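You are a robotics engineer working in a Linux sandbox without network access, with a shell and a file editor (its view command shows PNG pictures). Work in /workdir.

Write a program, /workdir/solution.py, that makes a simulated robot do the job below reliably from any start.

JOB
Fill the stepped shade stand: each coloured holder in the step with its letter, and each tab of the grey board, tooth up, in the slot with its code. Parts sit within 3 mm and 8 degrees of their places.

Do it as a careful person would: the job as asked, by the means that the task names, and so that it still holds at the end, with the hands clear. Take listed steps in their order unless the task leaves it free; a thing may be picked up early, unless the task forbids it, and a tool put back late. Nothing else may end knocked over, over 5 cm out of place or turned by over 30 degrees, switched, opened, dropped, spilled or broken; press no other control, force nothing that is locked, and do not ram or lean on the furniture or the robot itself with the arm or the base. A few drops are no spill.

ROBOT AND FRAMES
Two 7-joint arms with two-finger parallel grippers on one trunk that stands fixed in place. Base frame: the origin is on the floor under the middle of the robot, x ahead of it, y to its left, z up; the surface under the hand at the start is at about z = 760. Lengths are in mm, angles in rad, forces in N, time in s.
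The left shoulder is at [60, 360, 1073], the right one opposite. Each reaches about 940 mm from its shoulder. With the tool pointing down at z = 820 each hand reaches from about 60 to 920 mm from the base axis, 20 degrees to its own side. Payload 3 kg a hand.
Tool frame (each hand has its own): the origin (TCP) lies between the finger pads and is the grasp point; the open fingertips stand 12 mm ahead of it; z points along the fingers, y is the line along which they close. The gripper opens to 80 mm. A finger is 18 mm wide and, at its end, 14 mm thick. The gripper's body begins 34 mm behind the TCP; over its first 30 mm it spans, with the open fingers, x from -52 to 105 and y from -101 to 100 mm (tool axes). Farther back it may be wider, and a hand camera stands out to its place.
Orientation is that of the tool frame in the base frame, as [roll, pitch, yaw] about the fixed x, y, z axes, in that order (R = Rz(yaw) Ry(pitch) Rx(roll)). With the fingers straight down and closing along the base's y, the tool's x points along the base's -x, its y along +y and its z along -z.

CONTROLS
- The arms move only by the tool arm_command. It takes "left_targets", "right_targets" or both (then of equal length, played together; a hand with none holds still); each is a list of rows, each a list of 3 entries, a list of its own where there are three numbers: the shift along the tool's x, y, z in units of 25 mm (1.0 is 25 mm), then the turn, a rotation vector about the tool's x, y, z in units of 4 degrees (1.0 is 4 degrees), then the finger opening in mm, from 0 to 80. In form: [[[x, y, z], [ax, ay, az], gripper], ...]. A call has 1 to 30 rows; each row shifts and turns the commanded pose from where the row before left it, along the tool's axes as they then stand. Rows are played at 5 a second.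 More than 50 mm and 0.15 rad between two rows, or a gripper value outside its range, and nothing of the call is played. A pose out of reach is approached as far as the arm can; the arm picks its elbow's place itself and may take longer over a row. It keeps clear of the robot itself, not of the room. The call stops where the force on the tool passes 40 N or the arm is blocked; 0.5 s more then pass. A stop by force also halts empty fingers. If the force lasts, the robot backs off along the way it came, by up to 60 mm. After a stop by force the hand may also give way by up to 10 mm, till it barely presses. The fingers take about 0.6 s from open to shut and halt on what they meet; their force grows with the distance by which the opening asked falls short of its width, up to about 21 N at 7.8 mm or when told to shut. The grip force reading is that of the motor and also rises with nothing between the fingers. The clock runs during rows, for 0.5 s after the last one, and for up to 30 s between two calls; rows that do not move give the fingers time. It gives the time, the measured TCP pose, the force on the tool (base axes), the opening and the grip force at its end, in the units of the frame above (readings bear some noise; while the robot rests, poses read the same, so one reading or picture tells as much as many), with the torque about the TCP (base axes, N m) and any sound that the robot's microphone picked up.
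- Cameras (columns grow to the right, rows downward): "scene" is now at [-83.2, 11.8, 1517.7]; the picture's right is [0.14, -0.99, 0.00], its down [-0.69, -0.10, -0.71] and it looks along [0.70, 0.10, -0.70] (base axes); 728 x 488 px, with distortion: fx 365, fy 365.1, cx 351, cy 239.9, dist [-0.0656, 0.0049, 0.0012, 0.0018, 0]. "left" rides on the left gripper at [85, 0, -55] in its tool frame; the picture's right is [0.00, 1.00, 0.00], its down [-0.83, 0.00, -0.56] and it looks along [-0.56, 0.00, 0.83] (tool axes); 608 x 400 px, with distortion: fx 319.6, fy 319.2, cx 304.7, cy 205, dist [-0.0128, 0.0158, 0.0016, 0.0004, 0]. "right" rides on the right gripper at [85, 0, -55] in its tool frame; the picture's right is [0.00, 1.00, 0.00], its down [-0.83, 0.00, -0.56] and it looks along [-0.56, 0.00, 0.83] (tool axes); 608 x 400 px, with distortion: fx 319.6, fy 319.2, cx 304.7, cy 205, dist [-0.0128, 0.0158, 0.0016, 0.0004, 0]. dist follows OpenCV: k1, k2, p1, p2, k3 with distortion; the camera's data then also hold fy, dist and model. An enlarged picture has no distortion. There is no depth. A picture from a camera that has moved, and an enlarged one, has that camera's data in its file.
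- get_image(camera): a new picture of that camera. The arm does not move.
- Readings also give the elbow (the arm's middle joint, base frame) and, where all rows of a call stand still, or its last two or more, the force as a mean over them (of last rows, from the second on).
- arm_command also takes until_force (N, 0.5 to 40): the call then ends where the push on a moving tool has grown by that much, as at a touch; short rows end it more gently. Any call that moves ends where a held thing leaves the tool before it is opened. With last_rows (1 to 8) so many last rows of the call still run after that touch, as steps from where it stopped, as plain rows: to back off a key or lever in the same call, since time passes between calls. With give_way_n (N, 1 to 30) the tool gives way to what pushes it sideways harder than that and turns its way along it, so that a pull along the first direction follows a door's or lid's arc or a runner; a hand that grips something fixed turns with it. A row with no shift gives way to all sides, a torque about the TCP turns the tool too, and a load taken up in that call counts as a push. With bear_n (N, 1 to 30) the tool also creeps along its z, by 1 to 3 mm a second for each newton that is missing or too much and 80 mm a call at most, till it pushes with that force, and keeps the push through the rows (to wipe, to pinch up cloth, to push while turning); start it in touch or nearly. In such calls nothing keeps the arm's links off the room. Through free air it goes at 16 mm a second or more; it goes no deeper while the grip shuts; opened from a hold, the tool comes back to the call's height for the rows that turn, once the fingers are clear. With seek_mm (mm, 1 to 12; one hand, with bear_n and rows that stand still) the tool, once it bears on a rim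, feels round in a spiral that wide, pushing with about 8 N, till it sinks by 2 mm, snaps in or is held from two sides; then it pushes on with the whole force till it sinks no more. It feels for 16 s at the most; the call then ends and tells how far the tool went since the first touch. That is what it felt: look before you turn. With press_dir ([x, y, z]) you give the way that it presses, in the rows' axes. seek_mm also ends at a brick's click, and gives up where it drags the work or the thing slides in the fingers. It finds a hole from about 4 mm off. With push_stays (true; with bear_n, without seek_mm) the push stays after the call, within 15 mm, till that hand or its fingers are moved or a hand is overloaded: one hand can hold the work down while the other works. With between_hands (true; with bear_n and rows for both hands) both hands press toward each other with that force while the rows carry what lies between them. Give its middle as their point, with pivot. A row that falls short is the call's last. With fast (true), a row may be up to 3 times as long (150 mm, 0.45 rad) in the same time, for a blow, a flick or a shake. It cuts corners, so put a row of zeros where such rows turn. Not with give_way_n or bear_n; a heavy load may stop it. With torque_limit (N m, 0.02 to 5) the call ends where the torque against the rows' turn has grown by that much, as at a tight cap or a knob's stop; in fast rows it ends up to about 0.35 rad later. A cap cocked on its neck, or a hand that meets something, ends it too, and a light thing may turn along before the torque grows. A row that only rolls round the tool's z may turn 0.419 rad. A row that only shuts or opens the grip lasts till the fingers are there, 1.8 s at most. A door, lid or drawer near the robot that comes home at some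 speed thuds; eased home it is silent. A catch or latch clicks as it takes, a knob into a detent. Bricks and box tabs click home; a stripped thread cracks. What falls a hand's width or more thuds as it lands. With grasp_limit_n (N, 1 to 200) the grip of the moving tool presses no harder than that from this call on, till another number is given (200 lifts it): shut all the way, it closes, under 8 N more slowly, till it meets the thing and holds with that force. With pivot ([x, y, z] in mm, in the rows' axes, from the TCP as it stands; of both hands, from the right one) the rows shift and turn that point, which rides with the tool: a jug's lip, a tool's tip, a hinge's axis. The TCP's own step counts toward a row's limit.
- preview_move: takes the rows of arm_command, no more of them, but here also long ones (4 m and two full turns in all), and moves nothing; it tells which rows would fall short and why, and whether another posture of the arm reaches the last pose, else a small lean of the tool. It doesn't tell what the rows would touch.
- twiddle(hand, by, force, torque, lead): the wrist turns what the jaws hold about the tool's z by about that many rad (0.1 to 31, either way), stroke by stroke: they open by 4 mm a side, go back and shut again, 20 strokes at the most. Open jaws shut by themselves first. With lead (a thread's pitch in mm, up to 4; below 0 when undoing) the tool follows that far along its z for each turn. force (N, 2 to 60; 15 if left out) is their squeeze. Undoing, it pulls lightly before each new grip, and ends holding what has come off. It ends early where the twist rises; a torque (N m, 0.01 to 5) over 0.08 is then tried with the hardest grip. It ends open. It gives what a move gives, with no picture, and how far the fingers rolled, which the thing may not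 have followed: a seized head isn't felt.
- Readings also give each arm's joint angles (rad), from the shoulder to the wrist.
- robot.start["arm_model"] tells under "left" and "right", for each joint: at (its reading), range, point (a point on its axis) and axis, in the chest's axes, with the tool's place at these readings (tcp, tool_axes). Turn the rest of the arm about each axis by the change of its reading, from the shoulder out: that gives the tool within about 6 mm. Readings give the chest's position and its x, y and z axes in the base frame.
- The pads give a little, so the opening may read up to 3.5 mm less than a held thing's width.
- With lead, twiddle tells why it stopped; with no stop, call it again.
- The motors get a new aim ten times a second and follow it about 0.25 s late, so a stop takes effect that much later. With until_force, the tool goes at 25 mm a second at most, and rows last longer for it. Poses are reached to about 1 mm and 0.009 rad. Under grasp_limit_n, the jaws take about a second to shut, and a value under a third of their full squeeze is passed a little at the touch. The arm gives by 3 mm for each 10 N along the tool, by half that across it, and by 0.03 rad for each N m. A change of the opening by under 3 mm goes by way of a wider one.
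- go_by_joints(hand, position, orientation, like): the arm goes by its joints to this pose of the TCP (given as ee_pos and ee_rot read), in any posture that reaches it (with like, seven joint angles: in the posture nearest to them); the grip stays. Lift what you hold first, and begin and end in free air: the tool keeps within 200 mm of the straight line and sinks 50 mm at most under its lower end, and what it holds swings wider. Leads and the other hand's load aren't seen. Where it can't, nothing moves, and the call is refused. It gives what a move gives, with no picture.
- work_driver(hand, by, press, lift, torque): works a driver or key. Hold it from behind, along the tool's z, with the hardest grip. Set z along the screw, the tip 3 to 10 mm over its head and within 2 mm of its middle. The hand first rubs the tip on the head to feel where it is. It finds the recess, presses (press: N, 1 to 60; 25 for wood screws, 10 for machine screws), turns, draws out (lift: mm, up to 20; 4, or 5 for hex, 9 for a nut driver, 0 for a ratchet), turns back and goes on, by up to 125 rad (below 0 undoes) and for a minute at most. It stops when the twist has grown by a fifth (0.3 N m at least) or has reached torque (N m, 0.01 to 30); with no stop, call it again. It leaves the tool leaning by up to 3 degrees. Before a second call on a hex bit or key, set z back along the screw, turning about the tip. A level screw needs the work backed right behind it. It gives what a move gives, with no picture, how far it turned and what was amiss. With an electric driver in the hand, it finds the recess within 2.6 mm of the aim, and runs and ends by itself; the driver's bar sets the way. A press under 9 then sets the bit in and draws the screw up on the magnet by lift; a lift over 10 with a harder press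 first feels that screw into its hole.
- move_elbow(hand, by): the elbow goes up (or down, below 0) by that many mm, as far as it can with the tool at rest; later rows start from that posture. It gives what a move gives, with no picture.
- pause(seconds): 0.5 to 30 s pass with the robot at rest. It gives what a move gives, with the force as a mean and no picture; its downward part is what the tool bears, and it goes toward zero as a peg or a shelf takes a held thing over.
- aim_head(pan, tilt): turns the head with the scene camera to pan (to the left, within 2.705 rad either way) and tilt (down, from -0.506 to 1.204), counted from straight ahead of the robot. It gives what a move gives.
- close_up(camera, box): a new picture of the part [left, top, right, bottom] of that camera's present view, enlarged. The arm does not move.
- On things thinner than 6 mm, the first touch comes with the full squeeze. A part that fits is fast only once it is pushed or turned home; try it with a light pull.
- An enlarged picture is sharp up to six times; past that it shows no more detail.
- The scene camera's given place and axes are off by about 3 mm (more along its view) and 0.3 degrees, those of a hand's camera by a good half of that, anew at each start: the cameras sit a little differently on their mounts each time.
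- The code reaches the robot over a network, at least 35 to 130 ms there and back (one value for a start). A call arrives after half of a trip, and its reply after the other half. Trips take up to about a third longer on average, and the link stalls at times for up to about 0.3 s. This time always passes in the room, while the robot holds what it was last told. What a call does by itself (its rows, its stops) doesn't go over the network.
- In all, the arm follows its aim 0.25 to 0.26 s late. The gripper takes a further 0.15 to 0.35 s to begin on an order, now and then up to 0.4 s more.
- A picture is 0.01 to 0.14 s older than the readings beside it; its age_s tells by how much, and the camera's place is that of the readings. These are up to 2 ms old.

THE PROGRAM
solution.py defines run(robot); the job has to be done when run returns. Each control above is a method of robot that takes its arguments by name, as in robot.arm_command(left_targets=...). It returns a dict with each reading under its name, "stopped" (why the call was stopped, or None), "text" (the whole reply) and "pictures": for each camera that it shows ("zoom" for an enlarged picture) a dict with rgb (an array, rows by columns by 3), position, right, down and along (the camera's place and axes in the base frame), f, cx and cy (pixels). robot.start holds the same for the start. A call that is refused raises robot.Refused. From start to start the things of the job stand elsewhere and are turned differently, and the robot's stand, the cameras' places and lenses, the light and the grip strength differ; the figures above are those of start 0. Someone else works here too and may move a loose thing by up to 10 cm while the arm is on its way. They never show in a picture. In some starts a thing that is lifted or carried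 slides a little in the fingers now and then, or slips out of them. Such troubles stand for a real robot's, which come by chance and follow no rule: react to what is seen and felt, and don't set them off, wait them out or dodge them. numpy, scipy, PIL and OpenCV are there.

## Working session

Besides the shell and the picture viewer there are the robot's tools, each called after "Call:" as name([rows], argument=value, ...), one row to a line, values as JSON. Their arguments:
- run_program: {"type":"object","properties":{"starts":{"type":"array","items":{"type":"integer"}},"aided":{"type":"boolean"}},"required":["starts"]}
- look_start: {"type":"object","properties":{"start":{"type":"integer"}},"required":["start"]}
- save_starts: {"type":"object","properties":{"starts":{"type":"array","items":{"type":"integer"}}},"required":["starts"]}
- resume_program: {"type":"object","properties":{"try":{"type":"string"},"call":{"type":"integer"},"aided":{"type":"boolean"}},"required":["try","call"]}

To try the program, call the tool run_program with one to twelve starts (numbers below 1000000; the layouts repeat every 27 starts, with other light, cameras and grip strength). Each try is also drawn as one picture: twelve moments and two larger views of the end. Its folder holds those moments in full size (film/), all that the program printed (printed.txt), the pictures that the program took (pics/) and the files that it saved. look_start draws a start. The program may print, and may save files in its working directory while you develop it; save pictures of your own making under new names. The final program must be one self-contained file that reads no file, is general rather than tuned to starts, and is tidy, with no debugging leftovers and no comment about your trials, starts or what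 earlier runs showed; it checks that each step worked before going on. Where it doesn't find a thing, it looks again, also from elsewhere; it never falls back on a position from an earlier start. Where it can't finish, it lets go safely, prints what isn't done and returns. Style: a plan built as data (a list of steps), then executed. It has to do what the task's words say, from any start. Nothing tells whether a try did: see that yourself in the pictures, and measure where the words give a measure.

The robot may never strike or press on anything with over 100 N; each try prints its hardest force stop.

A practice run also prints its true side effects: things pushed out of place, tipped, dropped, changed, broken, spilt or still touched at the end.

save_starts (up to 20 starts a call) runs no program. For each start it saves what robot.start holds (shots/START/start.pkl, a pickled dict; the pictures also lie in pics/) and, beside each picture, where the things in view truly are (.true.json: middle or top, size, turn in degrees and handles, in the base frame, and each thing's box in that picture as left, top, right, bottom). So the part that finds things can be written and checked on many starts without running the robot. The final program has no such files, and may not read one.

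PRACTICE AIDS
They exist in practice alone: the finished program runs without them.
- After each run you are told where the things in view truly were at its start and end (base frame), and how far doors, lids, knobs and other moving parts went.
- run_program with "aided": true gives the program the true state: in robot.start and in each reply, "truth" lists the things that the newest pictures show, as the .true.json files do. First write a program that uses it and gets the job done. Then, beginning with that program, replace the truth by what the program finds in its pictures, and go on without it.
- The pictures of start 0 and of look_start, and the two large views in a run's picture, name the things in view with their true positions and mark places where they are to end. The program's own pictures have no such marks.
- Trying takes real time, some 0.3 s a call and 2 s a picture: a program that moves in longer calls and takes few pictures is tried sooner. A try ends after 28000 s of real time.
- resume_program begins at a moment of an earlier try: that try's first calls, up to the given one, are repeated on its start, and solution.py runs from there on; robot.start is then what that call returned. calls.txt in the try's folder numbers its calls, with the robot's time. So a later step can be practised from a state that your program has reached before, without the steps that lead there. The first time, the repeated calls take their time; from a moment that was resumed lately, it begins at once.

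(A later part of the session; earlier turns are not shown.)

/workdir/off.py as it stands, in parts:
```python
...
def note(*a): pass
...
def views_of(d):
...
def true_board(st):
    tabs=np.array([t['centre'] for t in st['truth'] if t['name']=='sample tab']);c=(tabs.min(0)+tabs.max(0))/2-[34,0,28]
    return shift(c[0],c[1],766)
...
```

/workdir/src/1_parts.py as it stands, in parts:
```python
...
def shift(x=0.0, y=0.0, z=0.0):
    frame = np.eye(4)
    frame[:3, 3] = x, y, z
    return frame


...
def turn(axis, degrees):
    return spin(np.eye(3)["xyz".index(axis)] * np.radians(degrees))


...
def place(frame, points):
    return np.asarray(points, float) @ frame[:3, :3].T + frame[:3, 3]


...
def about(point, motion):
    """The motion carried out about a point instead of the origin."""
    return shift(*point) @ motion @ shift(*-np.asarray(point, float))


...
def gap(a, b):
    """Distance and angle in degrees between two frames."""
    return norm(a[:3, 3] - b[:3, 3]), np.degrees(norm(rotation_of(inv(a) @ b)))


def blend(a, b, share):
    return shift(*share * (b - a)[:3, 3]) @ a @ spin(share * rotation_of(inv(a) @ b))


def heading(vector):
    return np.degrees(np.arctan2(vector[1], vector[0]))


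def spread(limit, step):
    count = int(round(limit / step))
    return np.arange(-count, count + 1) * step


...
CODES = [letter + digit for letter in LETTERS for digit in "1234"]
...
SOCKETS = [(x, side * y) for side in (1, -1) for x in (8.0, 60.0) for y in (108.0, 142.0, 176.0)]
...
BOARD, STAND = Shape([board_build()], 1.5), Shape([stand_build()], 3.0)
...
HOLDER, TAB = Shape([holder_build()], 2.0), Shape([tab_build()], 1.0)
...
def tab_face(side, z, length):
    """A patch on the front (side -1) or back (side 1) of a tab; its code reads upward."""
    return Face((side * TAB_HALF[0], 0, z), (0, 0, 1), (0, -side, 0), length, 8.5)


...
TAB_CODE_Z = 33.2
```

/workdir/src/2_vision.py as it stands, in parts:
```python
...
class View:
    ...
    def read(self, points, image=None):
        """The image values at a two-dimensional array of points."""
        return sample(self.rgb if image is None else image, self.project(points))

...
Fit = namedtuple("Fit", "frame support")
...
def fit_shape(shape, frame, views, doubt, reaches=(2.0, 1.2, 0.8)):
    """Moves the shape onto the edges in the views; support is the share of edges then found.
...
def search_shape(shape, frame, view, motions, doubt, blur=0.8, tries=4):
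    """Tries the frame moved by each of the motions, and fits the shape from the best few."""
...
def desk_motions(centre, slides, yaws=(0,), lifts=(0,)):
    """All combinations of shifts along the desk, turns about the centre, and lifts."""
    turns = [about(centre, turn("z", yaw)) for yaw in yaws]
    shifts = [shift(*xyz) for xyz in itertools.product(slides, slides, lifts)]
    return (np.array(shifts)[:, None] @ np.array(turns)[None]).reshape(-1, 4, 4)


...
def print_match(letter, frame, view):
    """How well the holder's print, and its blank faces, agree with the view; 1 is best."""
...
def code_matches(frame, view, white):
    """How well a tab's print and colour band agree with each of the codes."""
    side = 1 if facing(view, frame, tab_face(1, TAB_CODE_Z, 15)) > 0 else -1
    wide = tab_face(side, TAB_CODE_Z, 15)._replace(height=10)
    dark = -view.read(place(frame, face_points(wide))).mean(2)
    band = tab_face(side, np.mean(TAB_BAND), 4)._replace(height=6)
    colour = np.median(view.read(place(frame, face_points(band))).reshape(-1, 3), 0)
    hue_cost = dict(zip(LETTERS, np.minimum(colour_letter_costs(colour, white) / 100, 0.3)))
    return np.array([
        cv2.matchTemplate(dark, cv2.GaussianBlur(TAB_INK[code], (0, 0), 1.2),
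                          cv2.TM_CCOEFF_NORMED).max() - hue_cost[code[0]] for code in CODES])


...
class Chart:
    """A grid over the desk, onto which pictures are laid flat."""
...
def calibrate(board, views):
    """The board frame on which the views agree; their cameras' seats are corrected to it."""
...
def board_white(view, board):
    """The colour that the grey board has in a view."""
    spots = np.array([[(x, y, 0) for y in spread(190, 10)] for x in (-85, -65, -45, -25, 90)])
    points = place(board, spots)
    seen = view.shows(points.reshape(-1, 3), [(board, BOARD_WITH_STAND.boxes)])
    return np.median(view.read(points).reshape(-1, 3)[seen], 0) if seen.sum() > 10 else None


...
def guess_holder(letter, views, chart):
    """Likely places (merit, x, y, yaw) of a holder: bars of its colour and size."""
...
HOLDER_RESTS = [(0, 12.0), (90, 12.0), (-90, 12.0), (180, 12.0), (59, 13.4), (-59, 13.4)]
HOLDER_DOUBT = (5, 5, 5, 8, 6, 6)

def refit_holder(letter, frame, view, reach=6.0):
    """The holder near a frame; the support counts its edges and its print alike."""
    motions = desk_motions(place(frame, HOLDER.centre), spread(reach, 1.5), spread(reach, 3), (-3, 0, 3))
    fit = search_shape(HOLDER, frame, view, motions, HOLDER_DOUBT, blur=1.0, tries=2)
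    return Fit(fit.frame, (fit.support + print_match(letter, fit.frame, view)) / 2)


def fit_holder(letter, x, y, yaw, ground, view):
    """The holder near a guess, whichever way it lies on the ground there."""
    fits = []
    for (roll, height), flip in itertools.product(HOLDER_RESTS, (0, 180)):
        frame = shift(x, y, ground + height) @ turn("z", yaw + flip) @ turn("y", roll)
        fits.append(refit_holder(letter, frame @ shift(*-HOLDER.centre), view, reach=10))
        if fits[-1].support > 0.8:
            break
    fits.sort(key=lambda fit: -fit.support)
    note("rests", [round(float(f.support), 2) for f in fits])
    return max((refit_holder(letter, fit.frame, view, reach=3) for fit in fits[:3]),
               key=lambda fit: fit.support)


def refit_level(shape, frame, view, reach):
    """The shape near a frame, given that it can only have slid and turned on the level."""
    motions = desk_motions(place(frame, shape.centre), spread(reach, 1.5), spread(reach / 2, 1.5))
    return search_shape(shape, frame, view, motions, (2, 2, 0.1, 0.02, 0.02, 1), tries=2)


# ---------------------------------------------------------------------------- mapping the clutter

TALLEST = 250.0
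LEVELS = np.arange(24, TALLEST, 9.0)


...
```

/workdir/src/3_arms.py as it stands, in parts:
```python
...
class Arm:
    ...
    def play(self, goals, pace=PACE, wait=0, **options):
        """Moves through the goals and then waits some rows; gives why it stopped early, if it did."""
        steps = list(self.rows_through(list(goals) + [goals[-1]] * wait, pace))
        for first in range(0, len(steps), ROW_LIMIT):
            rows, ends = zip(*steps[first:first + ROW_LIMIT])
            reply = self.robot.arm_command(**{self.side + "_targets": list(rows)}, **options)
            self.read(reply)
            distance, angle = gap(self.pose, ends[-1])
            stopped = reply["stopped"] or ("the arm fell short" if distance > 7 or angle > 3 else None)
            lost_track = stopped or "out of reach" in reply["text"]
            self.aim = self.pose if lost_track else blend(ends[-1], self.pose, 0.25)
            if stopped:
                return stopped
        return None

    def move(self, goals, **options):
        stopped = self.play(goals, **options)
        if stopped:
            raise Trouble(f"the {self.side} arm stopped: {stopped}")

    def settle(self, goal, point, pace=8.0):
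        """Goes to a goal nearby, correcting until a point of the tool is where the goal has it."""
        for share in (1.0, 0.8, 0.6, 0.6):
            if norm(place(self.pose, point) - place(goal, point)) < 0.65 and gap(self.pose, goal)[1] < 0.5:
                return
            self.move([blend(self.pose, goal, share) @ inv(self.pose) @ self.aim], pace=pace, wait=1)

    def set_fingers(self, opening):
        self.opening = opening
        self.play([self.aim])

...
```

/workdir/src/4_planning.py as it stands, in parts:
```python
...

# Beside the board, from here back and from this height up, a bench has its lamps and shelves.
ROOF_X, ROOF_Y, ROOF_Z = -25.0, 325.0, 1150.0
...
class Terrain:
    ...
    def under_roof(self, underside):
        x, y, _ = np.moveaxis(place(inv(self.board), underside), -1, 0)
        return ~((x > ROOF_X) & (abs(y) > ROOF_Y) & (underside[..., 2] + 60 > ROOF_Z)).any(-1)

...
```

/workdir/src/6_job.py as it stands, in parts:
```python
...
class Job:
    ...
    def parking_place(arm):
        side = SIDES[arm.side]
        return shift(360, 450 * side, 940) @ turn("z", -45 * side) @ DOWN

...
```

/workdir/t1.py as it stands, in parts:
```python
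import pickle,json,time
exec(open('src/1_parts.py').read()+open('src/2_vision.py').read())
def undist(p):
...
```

View /workdir/v/a.png

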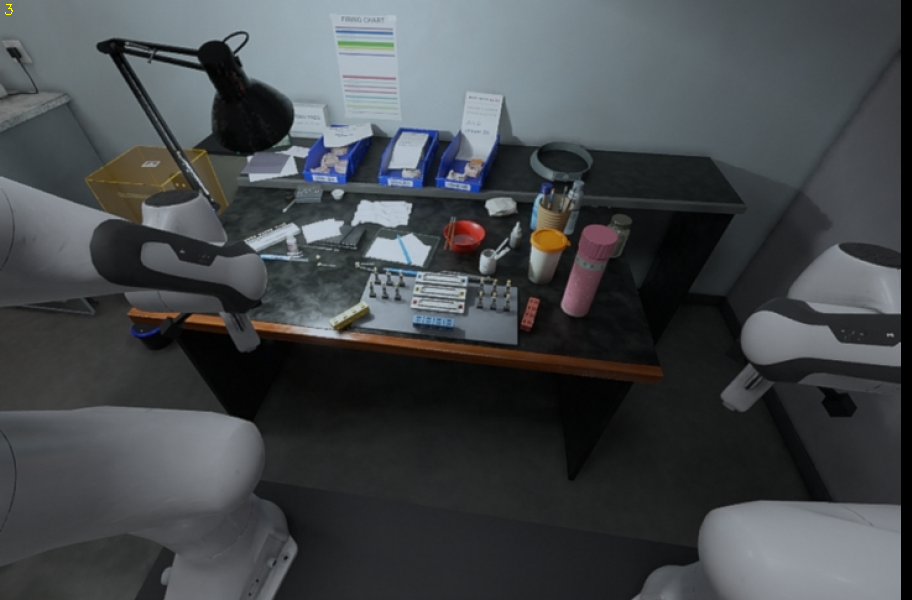

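```bash
cd /workdir; cat > ed.py <<'E'
def edit(path,*pairs):
    s=open(path).read()
    for a,b in zip(pairs[::2],pairs[1::2]):
        assert s.count(a)==1,(s.count(a),a[:80])
        s=s.replace(a,b)
    open(path,'w').write(s)
def between(path,a,b,new):
    s=open(path).read();i=s.index(a);j=s.index(b,i) if b else len(s)
    open(path,'w').write(s[:i]+new+s[j:])
E
python3 - <<'E'
from ed import *
edit('src/3_arms.py',
'''            lost_track = stopped or "out of reach" in reply["text"]
            self.aim = self.pose if lost_track else blend(ends[-1], self.pose, 0.25)
''','''            lost_track = stopped or "out of reach" in reply["text"]
            trust = 1.0 if lost_track else 1 - 0.8 / max(1.0, distance / 1.6, angle / 0.8)
            self.aim = blend(ends[-1], self.pose, trust)
''')
between('src/3_arms.py','    def settle(','    def set_fingers','''    def aim_for(self, goal):
        """The aim that allows for the share of the present error that tends to stay."""
        return goal @ inv(blend(self.aim, self.pose, 0.45)) @ self.aim

    def settle(self, goal, point=(0, 0, 0), within=0.7):
        """Goes to a goal nearby, again and again until a point of the tool is where the goal has it."""
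        for _ in range(4):
            miss = place(self.pose, point) - place(goal, point)
            if norm(miss * (1, 1, 0.6)) < within and gap(self.pose, goal)[1] < 0.8:
                return
            self.move([self.aim_for(goal)], pace=8.0, wait=1)

''')
edit('src/4_planning.py','# Beside the board, from here back and from this height up, a bench has its lamps and shelves.',
'# Left of the board, from here back and from this height up, the arms keep out for the bench lamp.','(abs(y) > ROOF_Y)','(y > ROOF_Y)')
edit('src/2_vision.py','wide = tab_face(side, TAB_CODE_Z, 15)._replace(height=10)','wide = tab_face(side, TAB_CODE_Z, 17)._replace(height=13)')
between('src/2_vision.py','def refit_holder(','# ---------------------------------------------------------------------------- mapping','''def refit_holder(letter, frame, view, reach=6.0):
    """The holder near a frame; the support counts its edges and its print alike."""
    motions = desk_motions(place(frame, HOLDER.centre), spread(reach, 1.5), spread(reach, 3), (-4, 0, 4))
    fit = search_shape(HOLDER, frame, view, motions, HOLDER_DOUBT, blur=1.0, tries=2)
    return Fit(fit.frame, (fit.support + print_match(letter, fit.frame, view)) / 2)


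def fit_holder(letter, guesses, view):
    """The holder near one of the guesses (x, y, ground, yaw), whichever way it lies there."""
    fits = []
    for (roll, height), (x, y, ground, yaw), flip in itertools.product(HOLDER_RESTS, guesses, (0, 180)):
        frame = shift(x, y, ground + height) @ turn("z", yaw + flip) @ turn("y", roll)
        fits.append(refit_holder(letter, frame @ shift(*-HOLDER.centre), view, reach=12))
        if fits[-1].support > 0.8:
            break
    fits.sort(key=lambda fit: -fit.support)
    note("rests", [round(float(f.support), 2) for f in fits[:6]], len(fits))
    for fit in fits[:3]:
        for pitch in (0, -7, 7):
            fits.append(refit_holder(letter, fit.frame @ about(HOLDER.centre, turn("x", pitch)), view, reach=4.5))
    return max(fits, key=lambda fit: fit.support)


def refit_level(shape, frame, view, reach):
    """The shape near a frame, given that it can only have slid and turned on the level."""
    unmoved = fit_shape(shape, frame, [view], (0.7, 0.7, 0.1, 0.02, 0.02, 0.03), reaches=(1.5, 1.0, 0.72))
    motions = desk_motions(place(frame, shape.centre), spread(reach, 1.5), spread(reach / 2, 1.5))
    moved = search_shape(shape, frame, view, motions, (2, 2, 0.1, 0.02, 0.02, 1), tries=2)
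    return moved if moved.support > unmoved.support + 0.04 else unmoved


''')
edit('src/6_job.py','shift(360, 450 * side, 940)','shift(385, 450 * side, 940)')
E
cat > t25.py <<'E'
exec(open('off.py').read())
import re
for d in sys.argv[1:]:
    st,lens,V=views_of(d);T=true_board(st);A=V['all']
    H=[v for i,v in sorted(A.items()) if v.tool is not None]
    B=calibrate(T,H[10:18])
    for v in H[10:18]: v.lens.white=board_white(v,B)
    fr=[B@shift(x,y) for x,y in SOCKETS]
    m=np.array([code_matches(f,H[18+k//6],H[18].lens.white) for k,f in enumerate(fr)]);s=np.sort(m,1)
    print(d,[CODES[k] for k in m.argmax(1)],s[:,-1].min(),(s[:,-1]-s[:,-2]).min())
    seated=[];
    for line in open(d+'/notes.txt'):
        g=re.match(r'\[(\d+) .*?\] carrier the stand (\S+)',line)
        if g:
            v=copy.copy(A[int(g[1])]);tr=[t for t in v.truth if t['name']=='tab holder']
            v.solids=v.solids+[(shift(*t['centre'])@turn('z',t['yaw']+90)@shift(0,0,-12),HOLDER.boxes) for t in tr]
            f=refit_level(STAND,B,v,3);D=inv(T)@f.frame;print('   ',g[1],round(f.support,2),place(D,STAND.centre)-STAND.centre,round(heading(D[:,0]),2))
    if d.endswith('t3'):
        v=A[62];t=time.time();f=fit_holder('B',[(548.9,234.9,763,6),(554.9,237.9,763,168)],v);print(f.support,place(f.frame,HOLDER.centre),time.time()-t)
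    if d.endswith('t0'):
        v=A[57];g=guess_holder('B',[v],Chart((564,320),130,130,3.))[0];t=time.time();f=fit_holder('B',[(g[1],g[2],763,g[3])],v);print(f.support,place(f.frame,HOLDER.centre),time.time()-t)
E
export OMP_NUM_THREADS=1; python3 t25.py runs/013_start{0,3,12,21}
```

```text
runs/013_start0 ['C3', 'A1', 'B4', 'B2', 'C4', 'A2', 'A3', 'C2', 'B1', 'C1', 'A4', 'B3'] 0.79154915 0.09515625
    70 0.79 [ 0.02 -0.27 -0.57] -0.1
    76 0.89 [ 0.32  0.19 -0.61] 0.03
    87 0.86 [ 0.13  0.1  -0.65] 0.03
    95 0.89 [ 0.01 -0.01 -0.63] 0.03
    104 0.78 [ 0.09 -0.19 -0.61] 0.02
    110 0.94 [ 0.11  0.15 -0.62] 0.03
0.8381936671754533 [560.27 320.05 777.96] 3.540787935256958
runs/013_start3 ['C3', 'A1', 'B4', 'B2', 'C4', 'A2', 'A3', 'C2', 'B1', 'C1', 'A4', 'B3'] 0.7742071 0.10452205
    191 0.87 [-0.03 -0.18  0.04] -0.09
    200 0.94 [ 0.28 -0.17  0.03] -0.09
    216 0.82 [-0.11 -0.68  0.03] -0.09
    241 0.85 [-0.08 -0.23  0.03] -0.09
    247 0.97 [ 0.11 -0.03  0.03] -0.09
0.8770678983935227 [555.76 240.24 777.15] 4.295153856277466
runs/013_start12 ['C3', 'A1', 'B4', 'B2', 'C4', 'A2', 'A3', 'C2', 'B1', 'C1', 'A4', 'B3'] 0.8031351 0.09304631
    77 0.77 [ 0.16  0.1  -0.12] -0.05
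    84 0.9 [-0.15  0.21 -0.11] -0.05
    99 0.79 [ 0.01 -0.01 -0.12] -0.05
    106 0.91 [-0.23 -0.04 -0.09] -0.05
    119 0.78 [ 0.19  0.06 -0.09] -0.05
runs/013_start21 ['C3', 'A1', 'B4', 'B2', 'C4', 'A2', 'A3', 'C2', 'B1', 'C1', 'A4', 'B3'] 0.809081 0.10104549
    82 0.79 [-0.18 -0.33 -0.36] -0.07
    89 0.87 [-0.06  0.05 -0.32] -0.07
    99 0.83 [ 0.15 -0.13 -0.35] -0.06
    108 0.92 [ 0.08 -0.18 -0.3 ] -0.06
```

```bash
cd /workdir && ls && wc -l src/* && cat build.py && cat ed.py && cat dev.py
```

```text
ba.py
build.py
cam005.npy
cam007.npy
dev.py
ed.py
exp
f1.txt
f2.txt
fake.py
g1.py
g2.py
g3.py
g4.py
geo.py
hm.py
hull.py
lg.py
lib0.py
mg.py
mont.py
off.py
pics
runs
shots
solution.py
src
start0
t1.py
t10.py
t11.py
t12.py
t13.py
t14.py
t15.py
t16.py
t17.py
t18.py
t19.py
t2.py
t20.py
t21.py
t22.py
t23.py
t24.py
t25.py
t3.py
t4.py
t5.py
t6.py
t7.py
t8.py
t9.py
tab.py
v
  292 src/1_parts.py
  520 src/2_vision.py
  171 src/3_arms.py
  123 src/4_planning.py
   97 src/5_parts_handling.py
  437 src/6_job.py
 1640 total
import sys,glob,re,pickle,numpy as np
mode=sys.argv[1]
parts=sorted(glob.glob('src/[0-9]*.py'))
text=''.join(open(p).read() for p in parts)
for extra in sys.argv[2:]: text+='\n\n'+open(extra).read()
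if mode=='dev':
    st=pickle.load(open('shots/0/start.pkl','rb'))
    base={k:st[k] for k in ('arm_model','chest position','chest axes')}
    text+='\n_BASE=%r\n'%pickle.dumps(base)+open('dev.py').read()
else:
    text=''.join(l for l in text.splitlines(True) if not re.match(r'\s*note\(',l)).rstrip()+'\n'
open('solution.py','w').write(text)
print(len(text.splitlines()),'lines')
def edit(path,*pairs):
    s=open(path).read()
    for a,b in zip(pairs[::2],pairs[1::2]):
        assert s.count(a)==1,(s.count(a),a[:80])
        s=s.replace(a,b)
    open(path,'w').write(s)
def between(path,a,b,new):
    s=open(path).read();i=s.index(a);j=s.index(b,i) if b else len(s)
    open(path,'w').write(s[:i]+new+s[j:])


# ---- development wrapper
import pickle as _pk, time as _tm
class _Spy:
    def __init__(s, robot):
        s._r = robot; s.Refused = robot.Refused; s.start = dict(robot.start); s.n = 0; s.t = s.start.get('t'); s.truth = s.start.get('truth')
        if 'arm_model' not in s.start or 'left' not in s.start.get('pictures', {}):
            base = _pk.loads(_BASE)
            for k in base:
                if k == 'pictures' or k not in s.start: s.start[k] = base[k]
        s.f = open('log.pkl', 'wb'); s._keep('start', {}, s.start)
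    def _keep(s, name, kw, r):
        r = dict(r)
        if r.get('pictures'):
            r['pictures'] = {k: dict(p, rgb=cv2.imencode('.png', p['rgb'])[1]) for k, p in r['pictures'].items()}
        _pk.dump((name, kw, r), s.f); s.f.flush()
    def __getattr__(s, name):
        def call(**kw):
            s.n += 1
            try:
                r = getattr(s._r, name)(**kw)
            except s.Refused as e:
                s._keep(name, kw, {'refused': str(e)}); raise
            s._keep(name, kw, r); s.t = r.get('t', s.t); s.reply = r
            return r
        return call
_run = run
_DEV = None
def note(*a):
    line = ' '.join(str(np.round(np.asarray(x, float), 2).tolist()) if isinstance(x, (np.ndarray, float, np.floating)) else str(x) for x in a)
    with open('notes.txt', 'a') as f: f.write(f'[{_DEV.n} t{_DEV.t}] {line}\n')
def run(robot):
    global _DEV
    _DEV = _Spy(robot)
    t = _tm.process_time(); w = _tm.time()
    try:
        _run(_DEV)
    finally:
        note('END cpu', _tm.process_time() - t, 'wall', _tm.time() - w)
```

```bash
cd /workdir && cat src/1_parts.py src/3_arms.py
```

```text
"""Fill the stepped shade stand: three holders into their steps, twelve tabs into their slots.

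Parts are found by fitting their known shapes to camera pictures. Every grasp is chosen
against a model of the arms and a map of what stands on the desk. Lengths are in mm; a
"frame" is a 4x4 pose, in the base frame unless its name says otherwise.
"""
import copy
import functools
import itertools
from collections import namedtuple

import cv2
import numpy as np
from numpy.linalg import inv, norm
from scipy import ndimage
from scipy.optimize import least_squares, linear_sum_assignment
from scipy.sparse.csgraph import dijkstra
from scipy.spatial.transform import Rotation


class Trouble(Exception):
    """A step did not work out; looking again and retrying may help."""


# ---------------------------------------------------------------------------- frames

def shift(x=0.0, y=0.0, z=0.0):
    frame = np.eye(4)
    frame[:3, 3] = x, y, z
    return frame


def spin(vector):
    """The frame turned by a rotation vector in radians."""
    frame = np.eye(4)
    frame[:3, :3] = cv2.Rodrigues(np.asarray(vector, float))[0]
    return frame


def turn(axis, degrees):
    return spin(np.eye(3)["xyz".index(axis)] * np.radians(degrees))


def motion_of(six):
    """The frame of a shift and a rotation vector, given as six numbers."""
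    return shift(*six[:3]) @ spin(six[3:])


def frame_of(position, axes):
    frame = shift(*position)
    frame[:3, :3] = Rotation.from_matrix(np.transpose(axes)).as_matrix()
    return frame


def rotation_of(frame):
    return Rotation.from_matrix(frame[:3, :3]).as_rotvec()


def place(frame, points):
    return np.asarray(points, float) @ frame[:3, :3].T + frame[:3, 3]


def place_all(frames, points):
    """The points placed by each of the frames."""
    return points @ frames[:, :3, :3].transpose(0, 2, 1) + frames[:, None, :3, 3]


def about(point, motion):
    """The motion carried out about a point instead of the origin."""
    return shift(*point) @ motion @ shift(*-np.asarray(point, float))


def raised(frame, height):
    return shift(z=height) @ frame


def gap(a, b):
    """Distance and angle in degrees between two frames."""
    return norm(a[:3, 3] - b[:3, 3]), np.degrees(norm(rotation_of(inv(a) @ b)))


def blend(a, b, share):
    return shift(*share * (b - a)[:3, 3]) @ a @ spin(share * rotation_of(inv(a) @ b))


def heading(vector):
    return np.degrees(np.arctan2(vector[1], vector[0]))


def spread(limit, step):
    count = int(round(limit / step))
    return np.arange(-count, count + 1) * step


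DOWN = turn("y", 180)


# ---------------------------------------------------------------------------- the parts

def loop(corners):
    return list(zip(corners, corners[1:] + corners[:1]))


def outline(x0, x1, y0, y1, z):
    return loop([(x0, y0, z), (x1, y0, z), (x1, y1, z), (x0, y1, z)])


def keyed_outline(x, half_x, half_y, cut, z):
    """A rectangle with its two rear corners cut off."""
    side = [(x - half_x, half_y), (x + half_x - cut, half_y), (x + half_x, half_y - cut)]
    return loop([(a, b, z) for a, b in side] + [(a, -b, z) for a, b in side[::-1]])


def uprights(half_x, half_y, z0, z1, x=0.0, y=0.0):
    return [((x + a, y + b, z0), (x + a, y + b, z1))
            for a in (-half_x, half_x) for b in (-half_y, half_y)]


def block(half_x, half_y, z0, z1, x=0.0, y=0.0):
    return (x - half_x, y - half_y, z0), (x + half_x, y + half_y, z1)


def corners_of(box):
    return np.array(list(itertools.product(*np.transpose(box))))


def skin(box, spacing):
    """Points all over the surface of a box."""
    ticks = [np.linspace(a, b, int(np.ceil((b - a) / spacing)) + 1) for a, b in zip(*box)]
    points = np.stack(np.meshgrid(*ticks), -1).reshape(-1, 3)
    return points[((points == box[0]) | (points == box[1])).any(1)]


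class Shape:
    """A rigid part: solid boxes, and points along the edges that show in a picture."""

    def __init__(self, builds, spacing):
        boxes, edges = (sum(lists, []) for lists in zip(*builds))
        self.boxes = np.array(boxes, float)
        self.centre = (self.boxes[:, 0].min(0) + self.boxes[:, 1].max(0)) / 2
        self.corners = np.vstack([corners_of(box) for box in self.boxes])
        self.skin = np.vstack([skin(box, 2 * spacing) for box in self.boxes])
        points, tangents = [], []
        for start, end in np.array(edges, float):
            length = norm(end - start)
            count = max(2, int(length / spacing))
            margin = min(0.2, 1.0 / length)
            share = margin + (1 - 2 * margin) * (np.arange(count) + 0.5) / count
            points.append(start + share[:, None] * (end - start))
            tangents.append(np.tile((end - start) / length, (count, 1)))
        self.points, self.tangents = np.vstack(points), np.vstack(tangents)


DESK_Z = 760.0
LETTERS = "ABC"
CODES = [letter + digit for letter in LETTERS for digit in "1234"]

# Board frame: the middle of its top; x runs up the steps, y along them to the left.
# The stand's frame is the same as long as nobody has shifted it on the board.
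BOARD_HALF = (100.0, 205.0)
BOARD_THICKNESS = 6.0
STEPS = [(-6.0, 10.0), (32.0, 21.0), (70.0, 32.0)]
LETTER_PATCH_Y = 59.5
SOCKETS = [(x, side * y) for side in (1, -1) for x in (8.0, 60.0) for y in (108.0, 142.0, 176.0)]
SOCKET_DEPTH = 12.0
POCKET_DEPTH = 6.0

# Holder frame: the middle of its sole; x runs from the codes to the slots, slot 1 lies at +y.
HOLDER_HEIGHT = 24.0
SLOT_X = 6.1
SLOT_Y = {"1": 37.5, "2": 12.5, "3": -12.5, "4": -37.5}
SLOT_DEPTH = 14.0

# Tab frame: the middle of its lower end; x runs through the flat handle, z up to the tooth.
TAB_HALF = (1.5, 4.8)
TAB_SHOULDER = 42.0
TAB_LENGTH = 57.0
TAB_BAND = (17.5, 24.0)


def board_build():
    boxes, edges = [block(*BOARD_HALF, -BOARD_THICKNESS, 0)], []
    for x, y in SOCKETS:
        boxes.append(block(5, 8.1, 0, SOCKET_DEPTH, x, y))
        edges += outline(x - 5, x + 5, y - 8.1, y + 8.1, SOCKET_DEPTH)
        edges += uprights(5, 8.1, 0, SOCKET_DEPTH, x, y)
    return boxes, edges


def stand_build():
    boxes, edges = [], []
    for x, z in STEPS:
        boxes += [block(19, 68, 0, z, x), block(8.3, 50.3, z, z + 6, x - 4),
                  block(12.3, 42.3, z, z + 6, x)]
        edges += outline(x - 19, x + 19, -68, 68, z) + keyed_outline(x, 12.3, 50.3, 8, z + 6.2)
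        for y in (-LETTER_PATCH_Y, LETTER_PATCH_Y):
            edges += outline(x - 8, x + 8, y - 6.5, y + 6.5, z)
    return boxes, edges


def holder_build():
    boxes = [block(12, 50, 6, 24), block(5.4, 46.4, 0, 6, -3), block(8.4, 40.4, 0, 6)]
    edges = outline(-12, 12, -50, 50, 24) + outline(-12, 12, -50, 50, 6) + uprights(12, 50, 6, 24)
    edges += keyed_outline(0, 8.4, 46.4, 6, 0)
    edges += [((-12, y, 24), (12, y, 24)) for y in (-25, 0, 25)]
    for y in SLOT_Y.values():
        edges += outline(SLOT_X - 2.1, SLOT_X + 2.1, y - 5.4, y + 5.4, 23.8)
    return boxes, edges


def tab_build():
    x, y = TAB_HALF
    boxes = [block(x, y, 0, TAB_SHOULDER), block(3.3, 3.6, 46, 52), block(1.5, 4.3, 52, TAB_LENGTH)]
    edges = uprights(x, y, 0, TAB_SHOULDER) + outline(-x, x, -y, y, 0)
    edges += outline(-x, x, -y, y, TAB_SHOULDER)
    edges += [((side, -y, z), (side, y, z)) for side in (-x, x) for z in TAB_BAND]
    return boxes, edges


BOARD, STAND = Shape([board_build()], 1.5), Shape([stand_build()], 3.0)
BOARD_WITH_STAND = Shape([board_build(), stand_build()], 3.0)
HOLDER, TAB = Shape([holder_build()], 2.0), Shape([tab_build()], 1.0)

# The printed characters as pen strokes, 10 units high: (width, strokes).
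GLYPHS = {
    "A": (5.2, [[(1, .9), (2.2, 9.1), (3, 9.1), (4.2, .9)], [(1.3, 2.7), (3.9, 2.7)]]),
    "B": (5.0, [[(1, 5.4), (2.5, 5.4), (4, 4.4), (4, 1.8), (3.2, .9), (1, .9), (1, 9.1), (3, 9.1),
                 (3.8, 8.2), (3.8, 6.4), (2.5, 5.4)]]),
    "C": (4.9, [[(3.9, 7.2), (3.9, 8.3), (3.3, 9.1), (1.7, 9.1), (1, 8.3), (1, 1.7), (1.7, .9),
                 (3.3, .9), (3.9, 1.7), (3.9, 3.2)]]),
    "1": (3.4, [[(2.4, .9), (2.4, 9.1), (.8, 8)]]),
    "2": (5.0, [[(1, 7.2), (1, 8.2), (1.7, 9.1), (3.3, 9.1), (4, 8.2), (4, 6.8), (1.1, 2.5),
                 (1.1, .9), (4.1, .9)]]),
    "3": (5.0, [[(1, 7.4), (1, 8.3), (1.7, 9.1), (3.2, 9.1), (3.9, 8.2), (3.9, 6.4), (2.6, 5.4),
                 (4, 4.4), (4, 1.8), (3.3, .9), (1.7, .9), (1, 1.8), (1, 3.2)]]),
    "4": (5.4, [[(3.7, .9), (3.7, 9.1), (2.8, 9.1), (.9, 2.6), (4.6, 2.6)]]),
}
PRINT_SCALE = 4

# A flat patch on a part: its middle, its reading directions and its size.
Face = namedtuple("Face", "middle right up width height")


def face_points(face):
    across = (np.arange(int(face.width * PRINT_SCALE)) + 0.5) / PRINT_SCALE - face.width / 2
    down = (np.arange(int(face.height * PRINT_SCALE)) + 0.5) / PRINT_SCALE - face.height / 2
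    return (np.array(face.middle) + across[None, :, None] * np.array(face.right)
            - down[:, None, None] * np.array(face.up))


def printed(face, words, size):
    """The ink on a face (1 where dark); words are (text, right of middle, above middle)."""
    fine = 4 * PRINT_SCALE
    ink = np.zeros((int(face.height * fine), int(face.width * fine)), np.uint8)
    unit = size / 10
    for text, right, up in words:
        left = right - unit * (sum(GLYPHS[c][0] + 0.7 for c in text) - 0.7) / 2
        for width, strokes in (GLYPHS[c] for c in text):
            for stroke in strokes:
                xy = np.array(stroke) * unit + (left, up - size / 2)
                pixels = (xy * (1, -1) + (face.width / 2, face.height / 2)) * fine
                cv2.polylines(ink, [pixels.astype(np.int32)], False, 255, int(1.9 * unit * fine))
            left += unit * (width + 0.7)
    shape = (int(face.width * PRINT_SCALE), int(face.height * PRINT_SCALE))
    return cv2.resize(ink, shape, interpolation=cv2.INTER_AREA).astype(np.float32) / 255


def holder_faces(letter):
    """The four long faces of a holder, each with its ink."""
    top = Face((0, 0, 24), (0, -1, 0), (1, 0, 0), 96, 22)
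    front = Face((-12, 0, 15), (0, -1, 0), (0, 0, 1), 96, 15)
    back = Face((12, 0, 15), (0, 1, 0), (0, 0, 1), 96, 15)
    sole = Face((0, 0, 0), (0, 1, 0), (1, 0, 0), 78, 14)
    top_ink = printed(top, [(letter + d, -y, -5.0) for d, y in SLOT_Y.items()], 10)
    spots = face_points(top)
    for y in SLOT_Y.values():
        top_ink[(abs(spots[..., 0] - SLOT_X) < 2.1) & (abs(spots[..., 1] - y) < 5.4)] = 1
    front_ink = printed(front, [(letter + d, -y, 0.8) for d, y in SLOT_Y.items()], 10)
    return [(top, top_ink), (front, front_ink), (back, printed(back, [], 10)),
            (sole, printed(sole, [], 10))]


def tab_face(side, z, length):
    """A patch on the front (side -1) or back (side 1) of a tab; its code reads upward."""
    return Face((side * TAB_HALF[0], 0, z), (0, 0, 1), (0, -side, 0), length, 8.5)


HOLDER_FACES = {letter: holder_faces(letter) for letter in LETTERS}
TAB_INK = {code: printed(tab_face(-1, 0, 12), [(code, 0, 0)], 8.6) for code in CODES}
TAB_CODE_Z = 33.2


# ---------------------------------------------------------------------------- the arms

SIDES = {"left": 1, "right": -1}
CAMERA_MOUNT = frame_of((85, 0, -55), [(0, 1, 0), (-0.8275, 0, -0.5614), (-0.5614, 0, 0.8275)])
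FINGER_TIP = 12.0
HAND_BOXES = np.array([block(22, 101, -42, -34), block(32, 101, -100, -42), block(12, 18, -75, -35, -42),
                       block(19, 16, -78, -36, 89), block(22, 16, -95, -52, 52)], float)
FINGER_BOXES = np.array([((-9, 0, -6), (9, 14.5, FINGER_TIP)), ((-10, 3, -12), (10, 19, -6)),
                         ((-10, 6, -18), (10, 23, -12)), ((-11, 6, -34), (11, 27.5, -18))], float)
HAND_SKIN = np.vstack([skin(box, 6.0) for box in HAND_BOXES])
FINGER_SKIN = np.vstack([skin(box, 3.0) for box in FINGER_BOXES])
UNDERSIDE = np.array([(np.cos(a) * np.sin(b), np.sin(a) * np.sin(b), -np.cos(b))
                      for b, count in ((0, 1), (0.4, 7), (0.8, 12), (1.2, 16), (1.57, 16))
                      for a in np.arange(count) * 2 * np.pi / count])
ROW_LIMIT = 30
PACE = 45.0
STRAIGHTEST_ELBOW = 0.68


def both_fingers(points, opening):
    moved = points + (0, opening / 2, 0)
    return np.concatenate([moved, moved * (1, -1, 1)])


def gripper_boxes(opening):
    return np.concatenate([HAND_BOXES, np.sort(both_fingers(FINGER_BOXES, opening), axis=1)])


class Kinematics:
    """An arm's joints and bulk. Postures keep the third joint at zero, so the elbow is up."""

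    def __init__(self, start, side):
        model = start["arm_model"][side]
        chest = frame_of(start["chest position"], start["chest axes"])
        self.rest, self.limits = np.array(model["at"]), np.array(model["range"])
        self.limits = self.limits + (0.12, -0.12)
        self.limits[3, 0], self.limits[5, 0] = STRAIGHTEST_ELBOW, 0.25
        self.pivots, self.axes = place(chest, model["point"]), model["axis"] @ chest[:3, :3].T
        self.axes /= norm(self.axes, axis=1, keepdims=True)
        self.tool = chest @ frame_of(model["tcp"], model["tool_axes"])
        self.twists = np.zeros((7, 4, 4))
        self.twists[:, :3, :3] = np.cross(np.eye(3), self.axes[:, None])
        self.twists[:, :3, 3] = np.cross(self.pivots, self.axes)
        wrist = self.pivots[4]
        back = self.axes[4] * np.sign(self.axes[4] @ (self.pivots[3] - wrist))
        inward = -SIDES[side] * self.axes[5]
        self.forearm = np.array([np.r_[wrist + a * back + b * inward, radius] for a, b, radius in (
            (0, 0, 56), (0, 75, 56), (70, 75, 48), (140, 45, 52), (210, 10, 58), (280, 0, 60), (350, 0, 62))])
        self.wrist = np.array([(0, 0, -150, 70), (0, 0, -207, 56), (0, 0, -235, 50)], float)

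    def links(self, postures):
        """For each joint, how the link behind it has moved from the rest posture."""
        angles = (postures - self.rest).T[..., None, None]
        twists = self.twists[:, None]
        turns = np.eye(4) + np.sin(angles) * twists + (1 - np.cos(angles)) * (twists @ twists)
        return np.array(list(itertools.accumulate(turns, np.matmul)))

    def tools(self, postures):
        return self.links(postures)[-1] @ self.tool

    def solve(self, goals):
        """A posture for each tool frame, and whether it really gets there."""
        postures = np.tile((0.0, 0.5, 0.0, 1.6, 0.0, 1.1, 0.0), (len(goals), 1))
        postures[:, 0] = np.arctan2(*(goals[:, :2, 3] - self.pivots[0, :2]).T[::-1]) * self.axes[0, 2]
        left_over = inv(self.tools(postures)) @ goals
        postures[:, 6] = (self.axes[6] @ self.tool[:3, 2]) * np.arctan2(
            left_over[:, 1, 0] - left_over[:, 0, 1], left_over[:, 0, 0] + left_over[:, 1, 1])
        for _ in range(16):
            links = self.links(postures)
            tools = links[-1] @ self.tool
            axes = np.einsum("jnab,jb->nja", links[..., :3, :3], self.axes)
            pivots = np.einsum("jnab,jb->nja", links[..., :3, :], np.c_[self.pivots, np.ones(7)])
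            effect = np.dstack([np.cross(axes, tools[:, None, :3, 3] - pivots) / 300, axes])
            effect[:, 2] = 0
            error = np.c_[(goals - tools)[:, :3, 3] / 300,
                          np.cross(tools[:, :3, :3], goals[:, :3, :3], axis=1).sum(2) / 2]
            step = np.linalg.solve(effect @ effect.transpose(0, 2, 1) + 1e-3 * np.eye(7),
                                   effect @ error[..., None])[..., 0]
            postures += step / np.maximum(1, abs(step).max(1, keepdims=True) / 0.4)
        middle = self.limits.mean(1)
        postures = (postures - middle + np.pi) % (2 * np.pi) - np.pi + middle
        within = ((postures > self.limits[:, 0]) & (postures < self.limits[:, 1])).all(1)
        return postures, within & (abs(self.tools(postures) - goals)[:, :3].max((1, 2)) < 0.1)

    def underside(self, postures):
        """Points on the lower surface of forearm and wrist."""
        links = self.links(postures)
        balls = [place_all(frames, spheres[:, :3])[:, :, None] + spheres[:, 3:, None] * UNDERSIDE
                 for frames, spheres in ((links[4], self.forearm), (links[-1] @ self.tool, self.wrist))]
        return np.concatenate(balls, 1).reshape(len(postures), -1, 3)


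class Arm:
    """One arm with its gripper and camera."""

    def __init__(self, robot, side):
        self.robot, self.side = robot, side
        self.model = Kinematics(robot.start, side)
        self.lens = Lens(robot.start["pictures"][side])
        self.read(robot.start)
        self.aim, self.opening = self.pose, 80.0

    def read(self, reply):
        self.pose = shift(*reply[self.side + "_ee_pos"])
        self.pose[:3, :3] = Rotation.from_euler("xyz", reply[self.side + "_ee_rot"]).as_matrix()
        self.posture = np.array(reply[self.side + "_joint angles"])
        self.width = float(np.clip(reply[self.side + "_gripper_width"], 0, 80))
        self.force = np.array(reply[self.side + "_force"])

    def rows_through(self, goals, pace):
        """Rows that lead straight from goal to goal, each with the frame that it ends in."""
        at = self.aim
        for goal in goals:
            distance, angle = gap(at, goal)
            count = int(max(distance / pace, angle / 7.5)) + 1
            stride, twist = (goal - at)[:3, 3] / count, rotation_of(inv(at) @ goal) / count
            for _ in range(count):
                row = [(stride @ at[:3, :3] / 25).tolist(), (np.degrees(twist) / 4).tolist(), self.opening]
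                at = shift(*stride) @ at @ spin(twist)
                yield row, at

    def play(self, goals, pace=PACE, wait=0, **options):
        """Moves through the goals and then waits some rows; gives why it stopped early, if it did."""
        steps = list(self.rows_through(list(goals) + [goals[-1]] * wait, pace))
        for first in range(0, len(steps), ROW_LIMIT):
            rows, ends = zip(*steps[first:first + ROW_LIMIT])
            reply = self.robot.arm_command(**{self.side + "_targets": list(rows)}, **options)
            self.read(reply)
            distance, angle = gap(self.pose, ends[-1])
            stopped = reply["stopped"] or ("the arm fell short" if distance > 7 or angle > 3 else None)
            lost_track = stopped or "out of reach" in reply["text"]
            trust = 1.0 if lost_track else 1 - 0.8 / max(1.0, distance / 1.6, angle / 0.8)
            self.aim = blend(ends[-1], self.pose, trust)
            if stopped:
                return stopped
        return None

    def move(self, goals, **options):
        stopped = self.play(goals, **options)
        if stopped:
            raise Trouble(f"the {self.side} arm stopped: {stopped}")

    def aim_for(self, goal):
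        """The aim that allows for the share of the present error that tends to stay."""
        return goal @ inv(blend(self.aim, self.pose, 0.45)) @ self.aim

    def settle(self, goal, point=(0, 0, 0), within=0.7):
        """Goes to a goal nearby, again and again until a point of the tool is where the goal has it."""
        for _ in range(4):
            miss = place(self.pose, point) - place(goal, point)
            if norm(miss * (1, 1, 0.6)) < within and gap(self.pose, goal)[1] < 0.8:
                return
            self.move([self.aim_for(goal)], pace=8.0, wait=1)

    def set_fingers(self, opening):
        self.opening = opening
        self.play([self.aim])

    def raise_elbow(self):
        if abs(self.posture[2]) > 0.3:
            self.read(self.robot.move_elbow(hand=self.side, by=300))
            self.aim = self.pose

    def look(self, points=None):
        """A picture from the hand's camera, enlarged around the points if any are given."""
        camera = self.pose @ CAMERA_MOUNT
        picture = self.robot.close_up(camera=self.side, box=self.lens.box_around(camera, points))
        fingers = self.pose, gripper_boxes(self.width)[len(HAND_BOXES):]
        return View(picture["pictures"]["zoom"], self.lens, camera, [fingers])
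```

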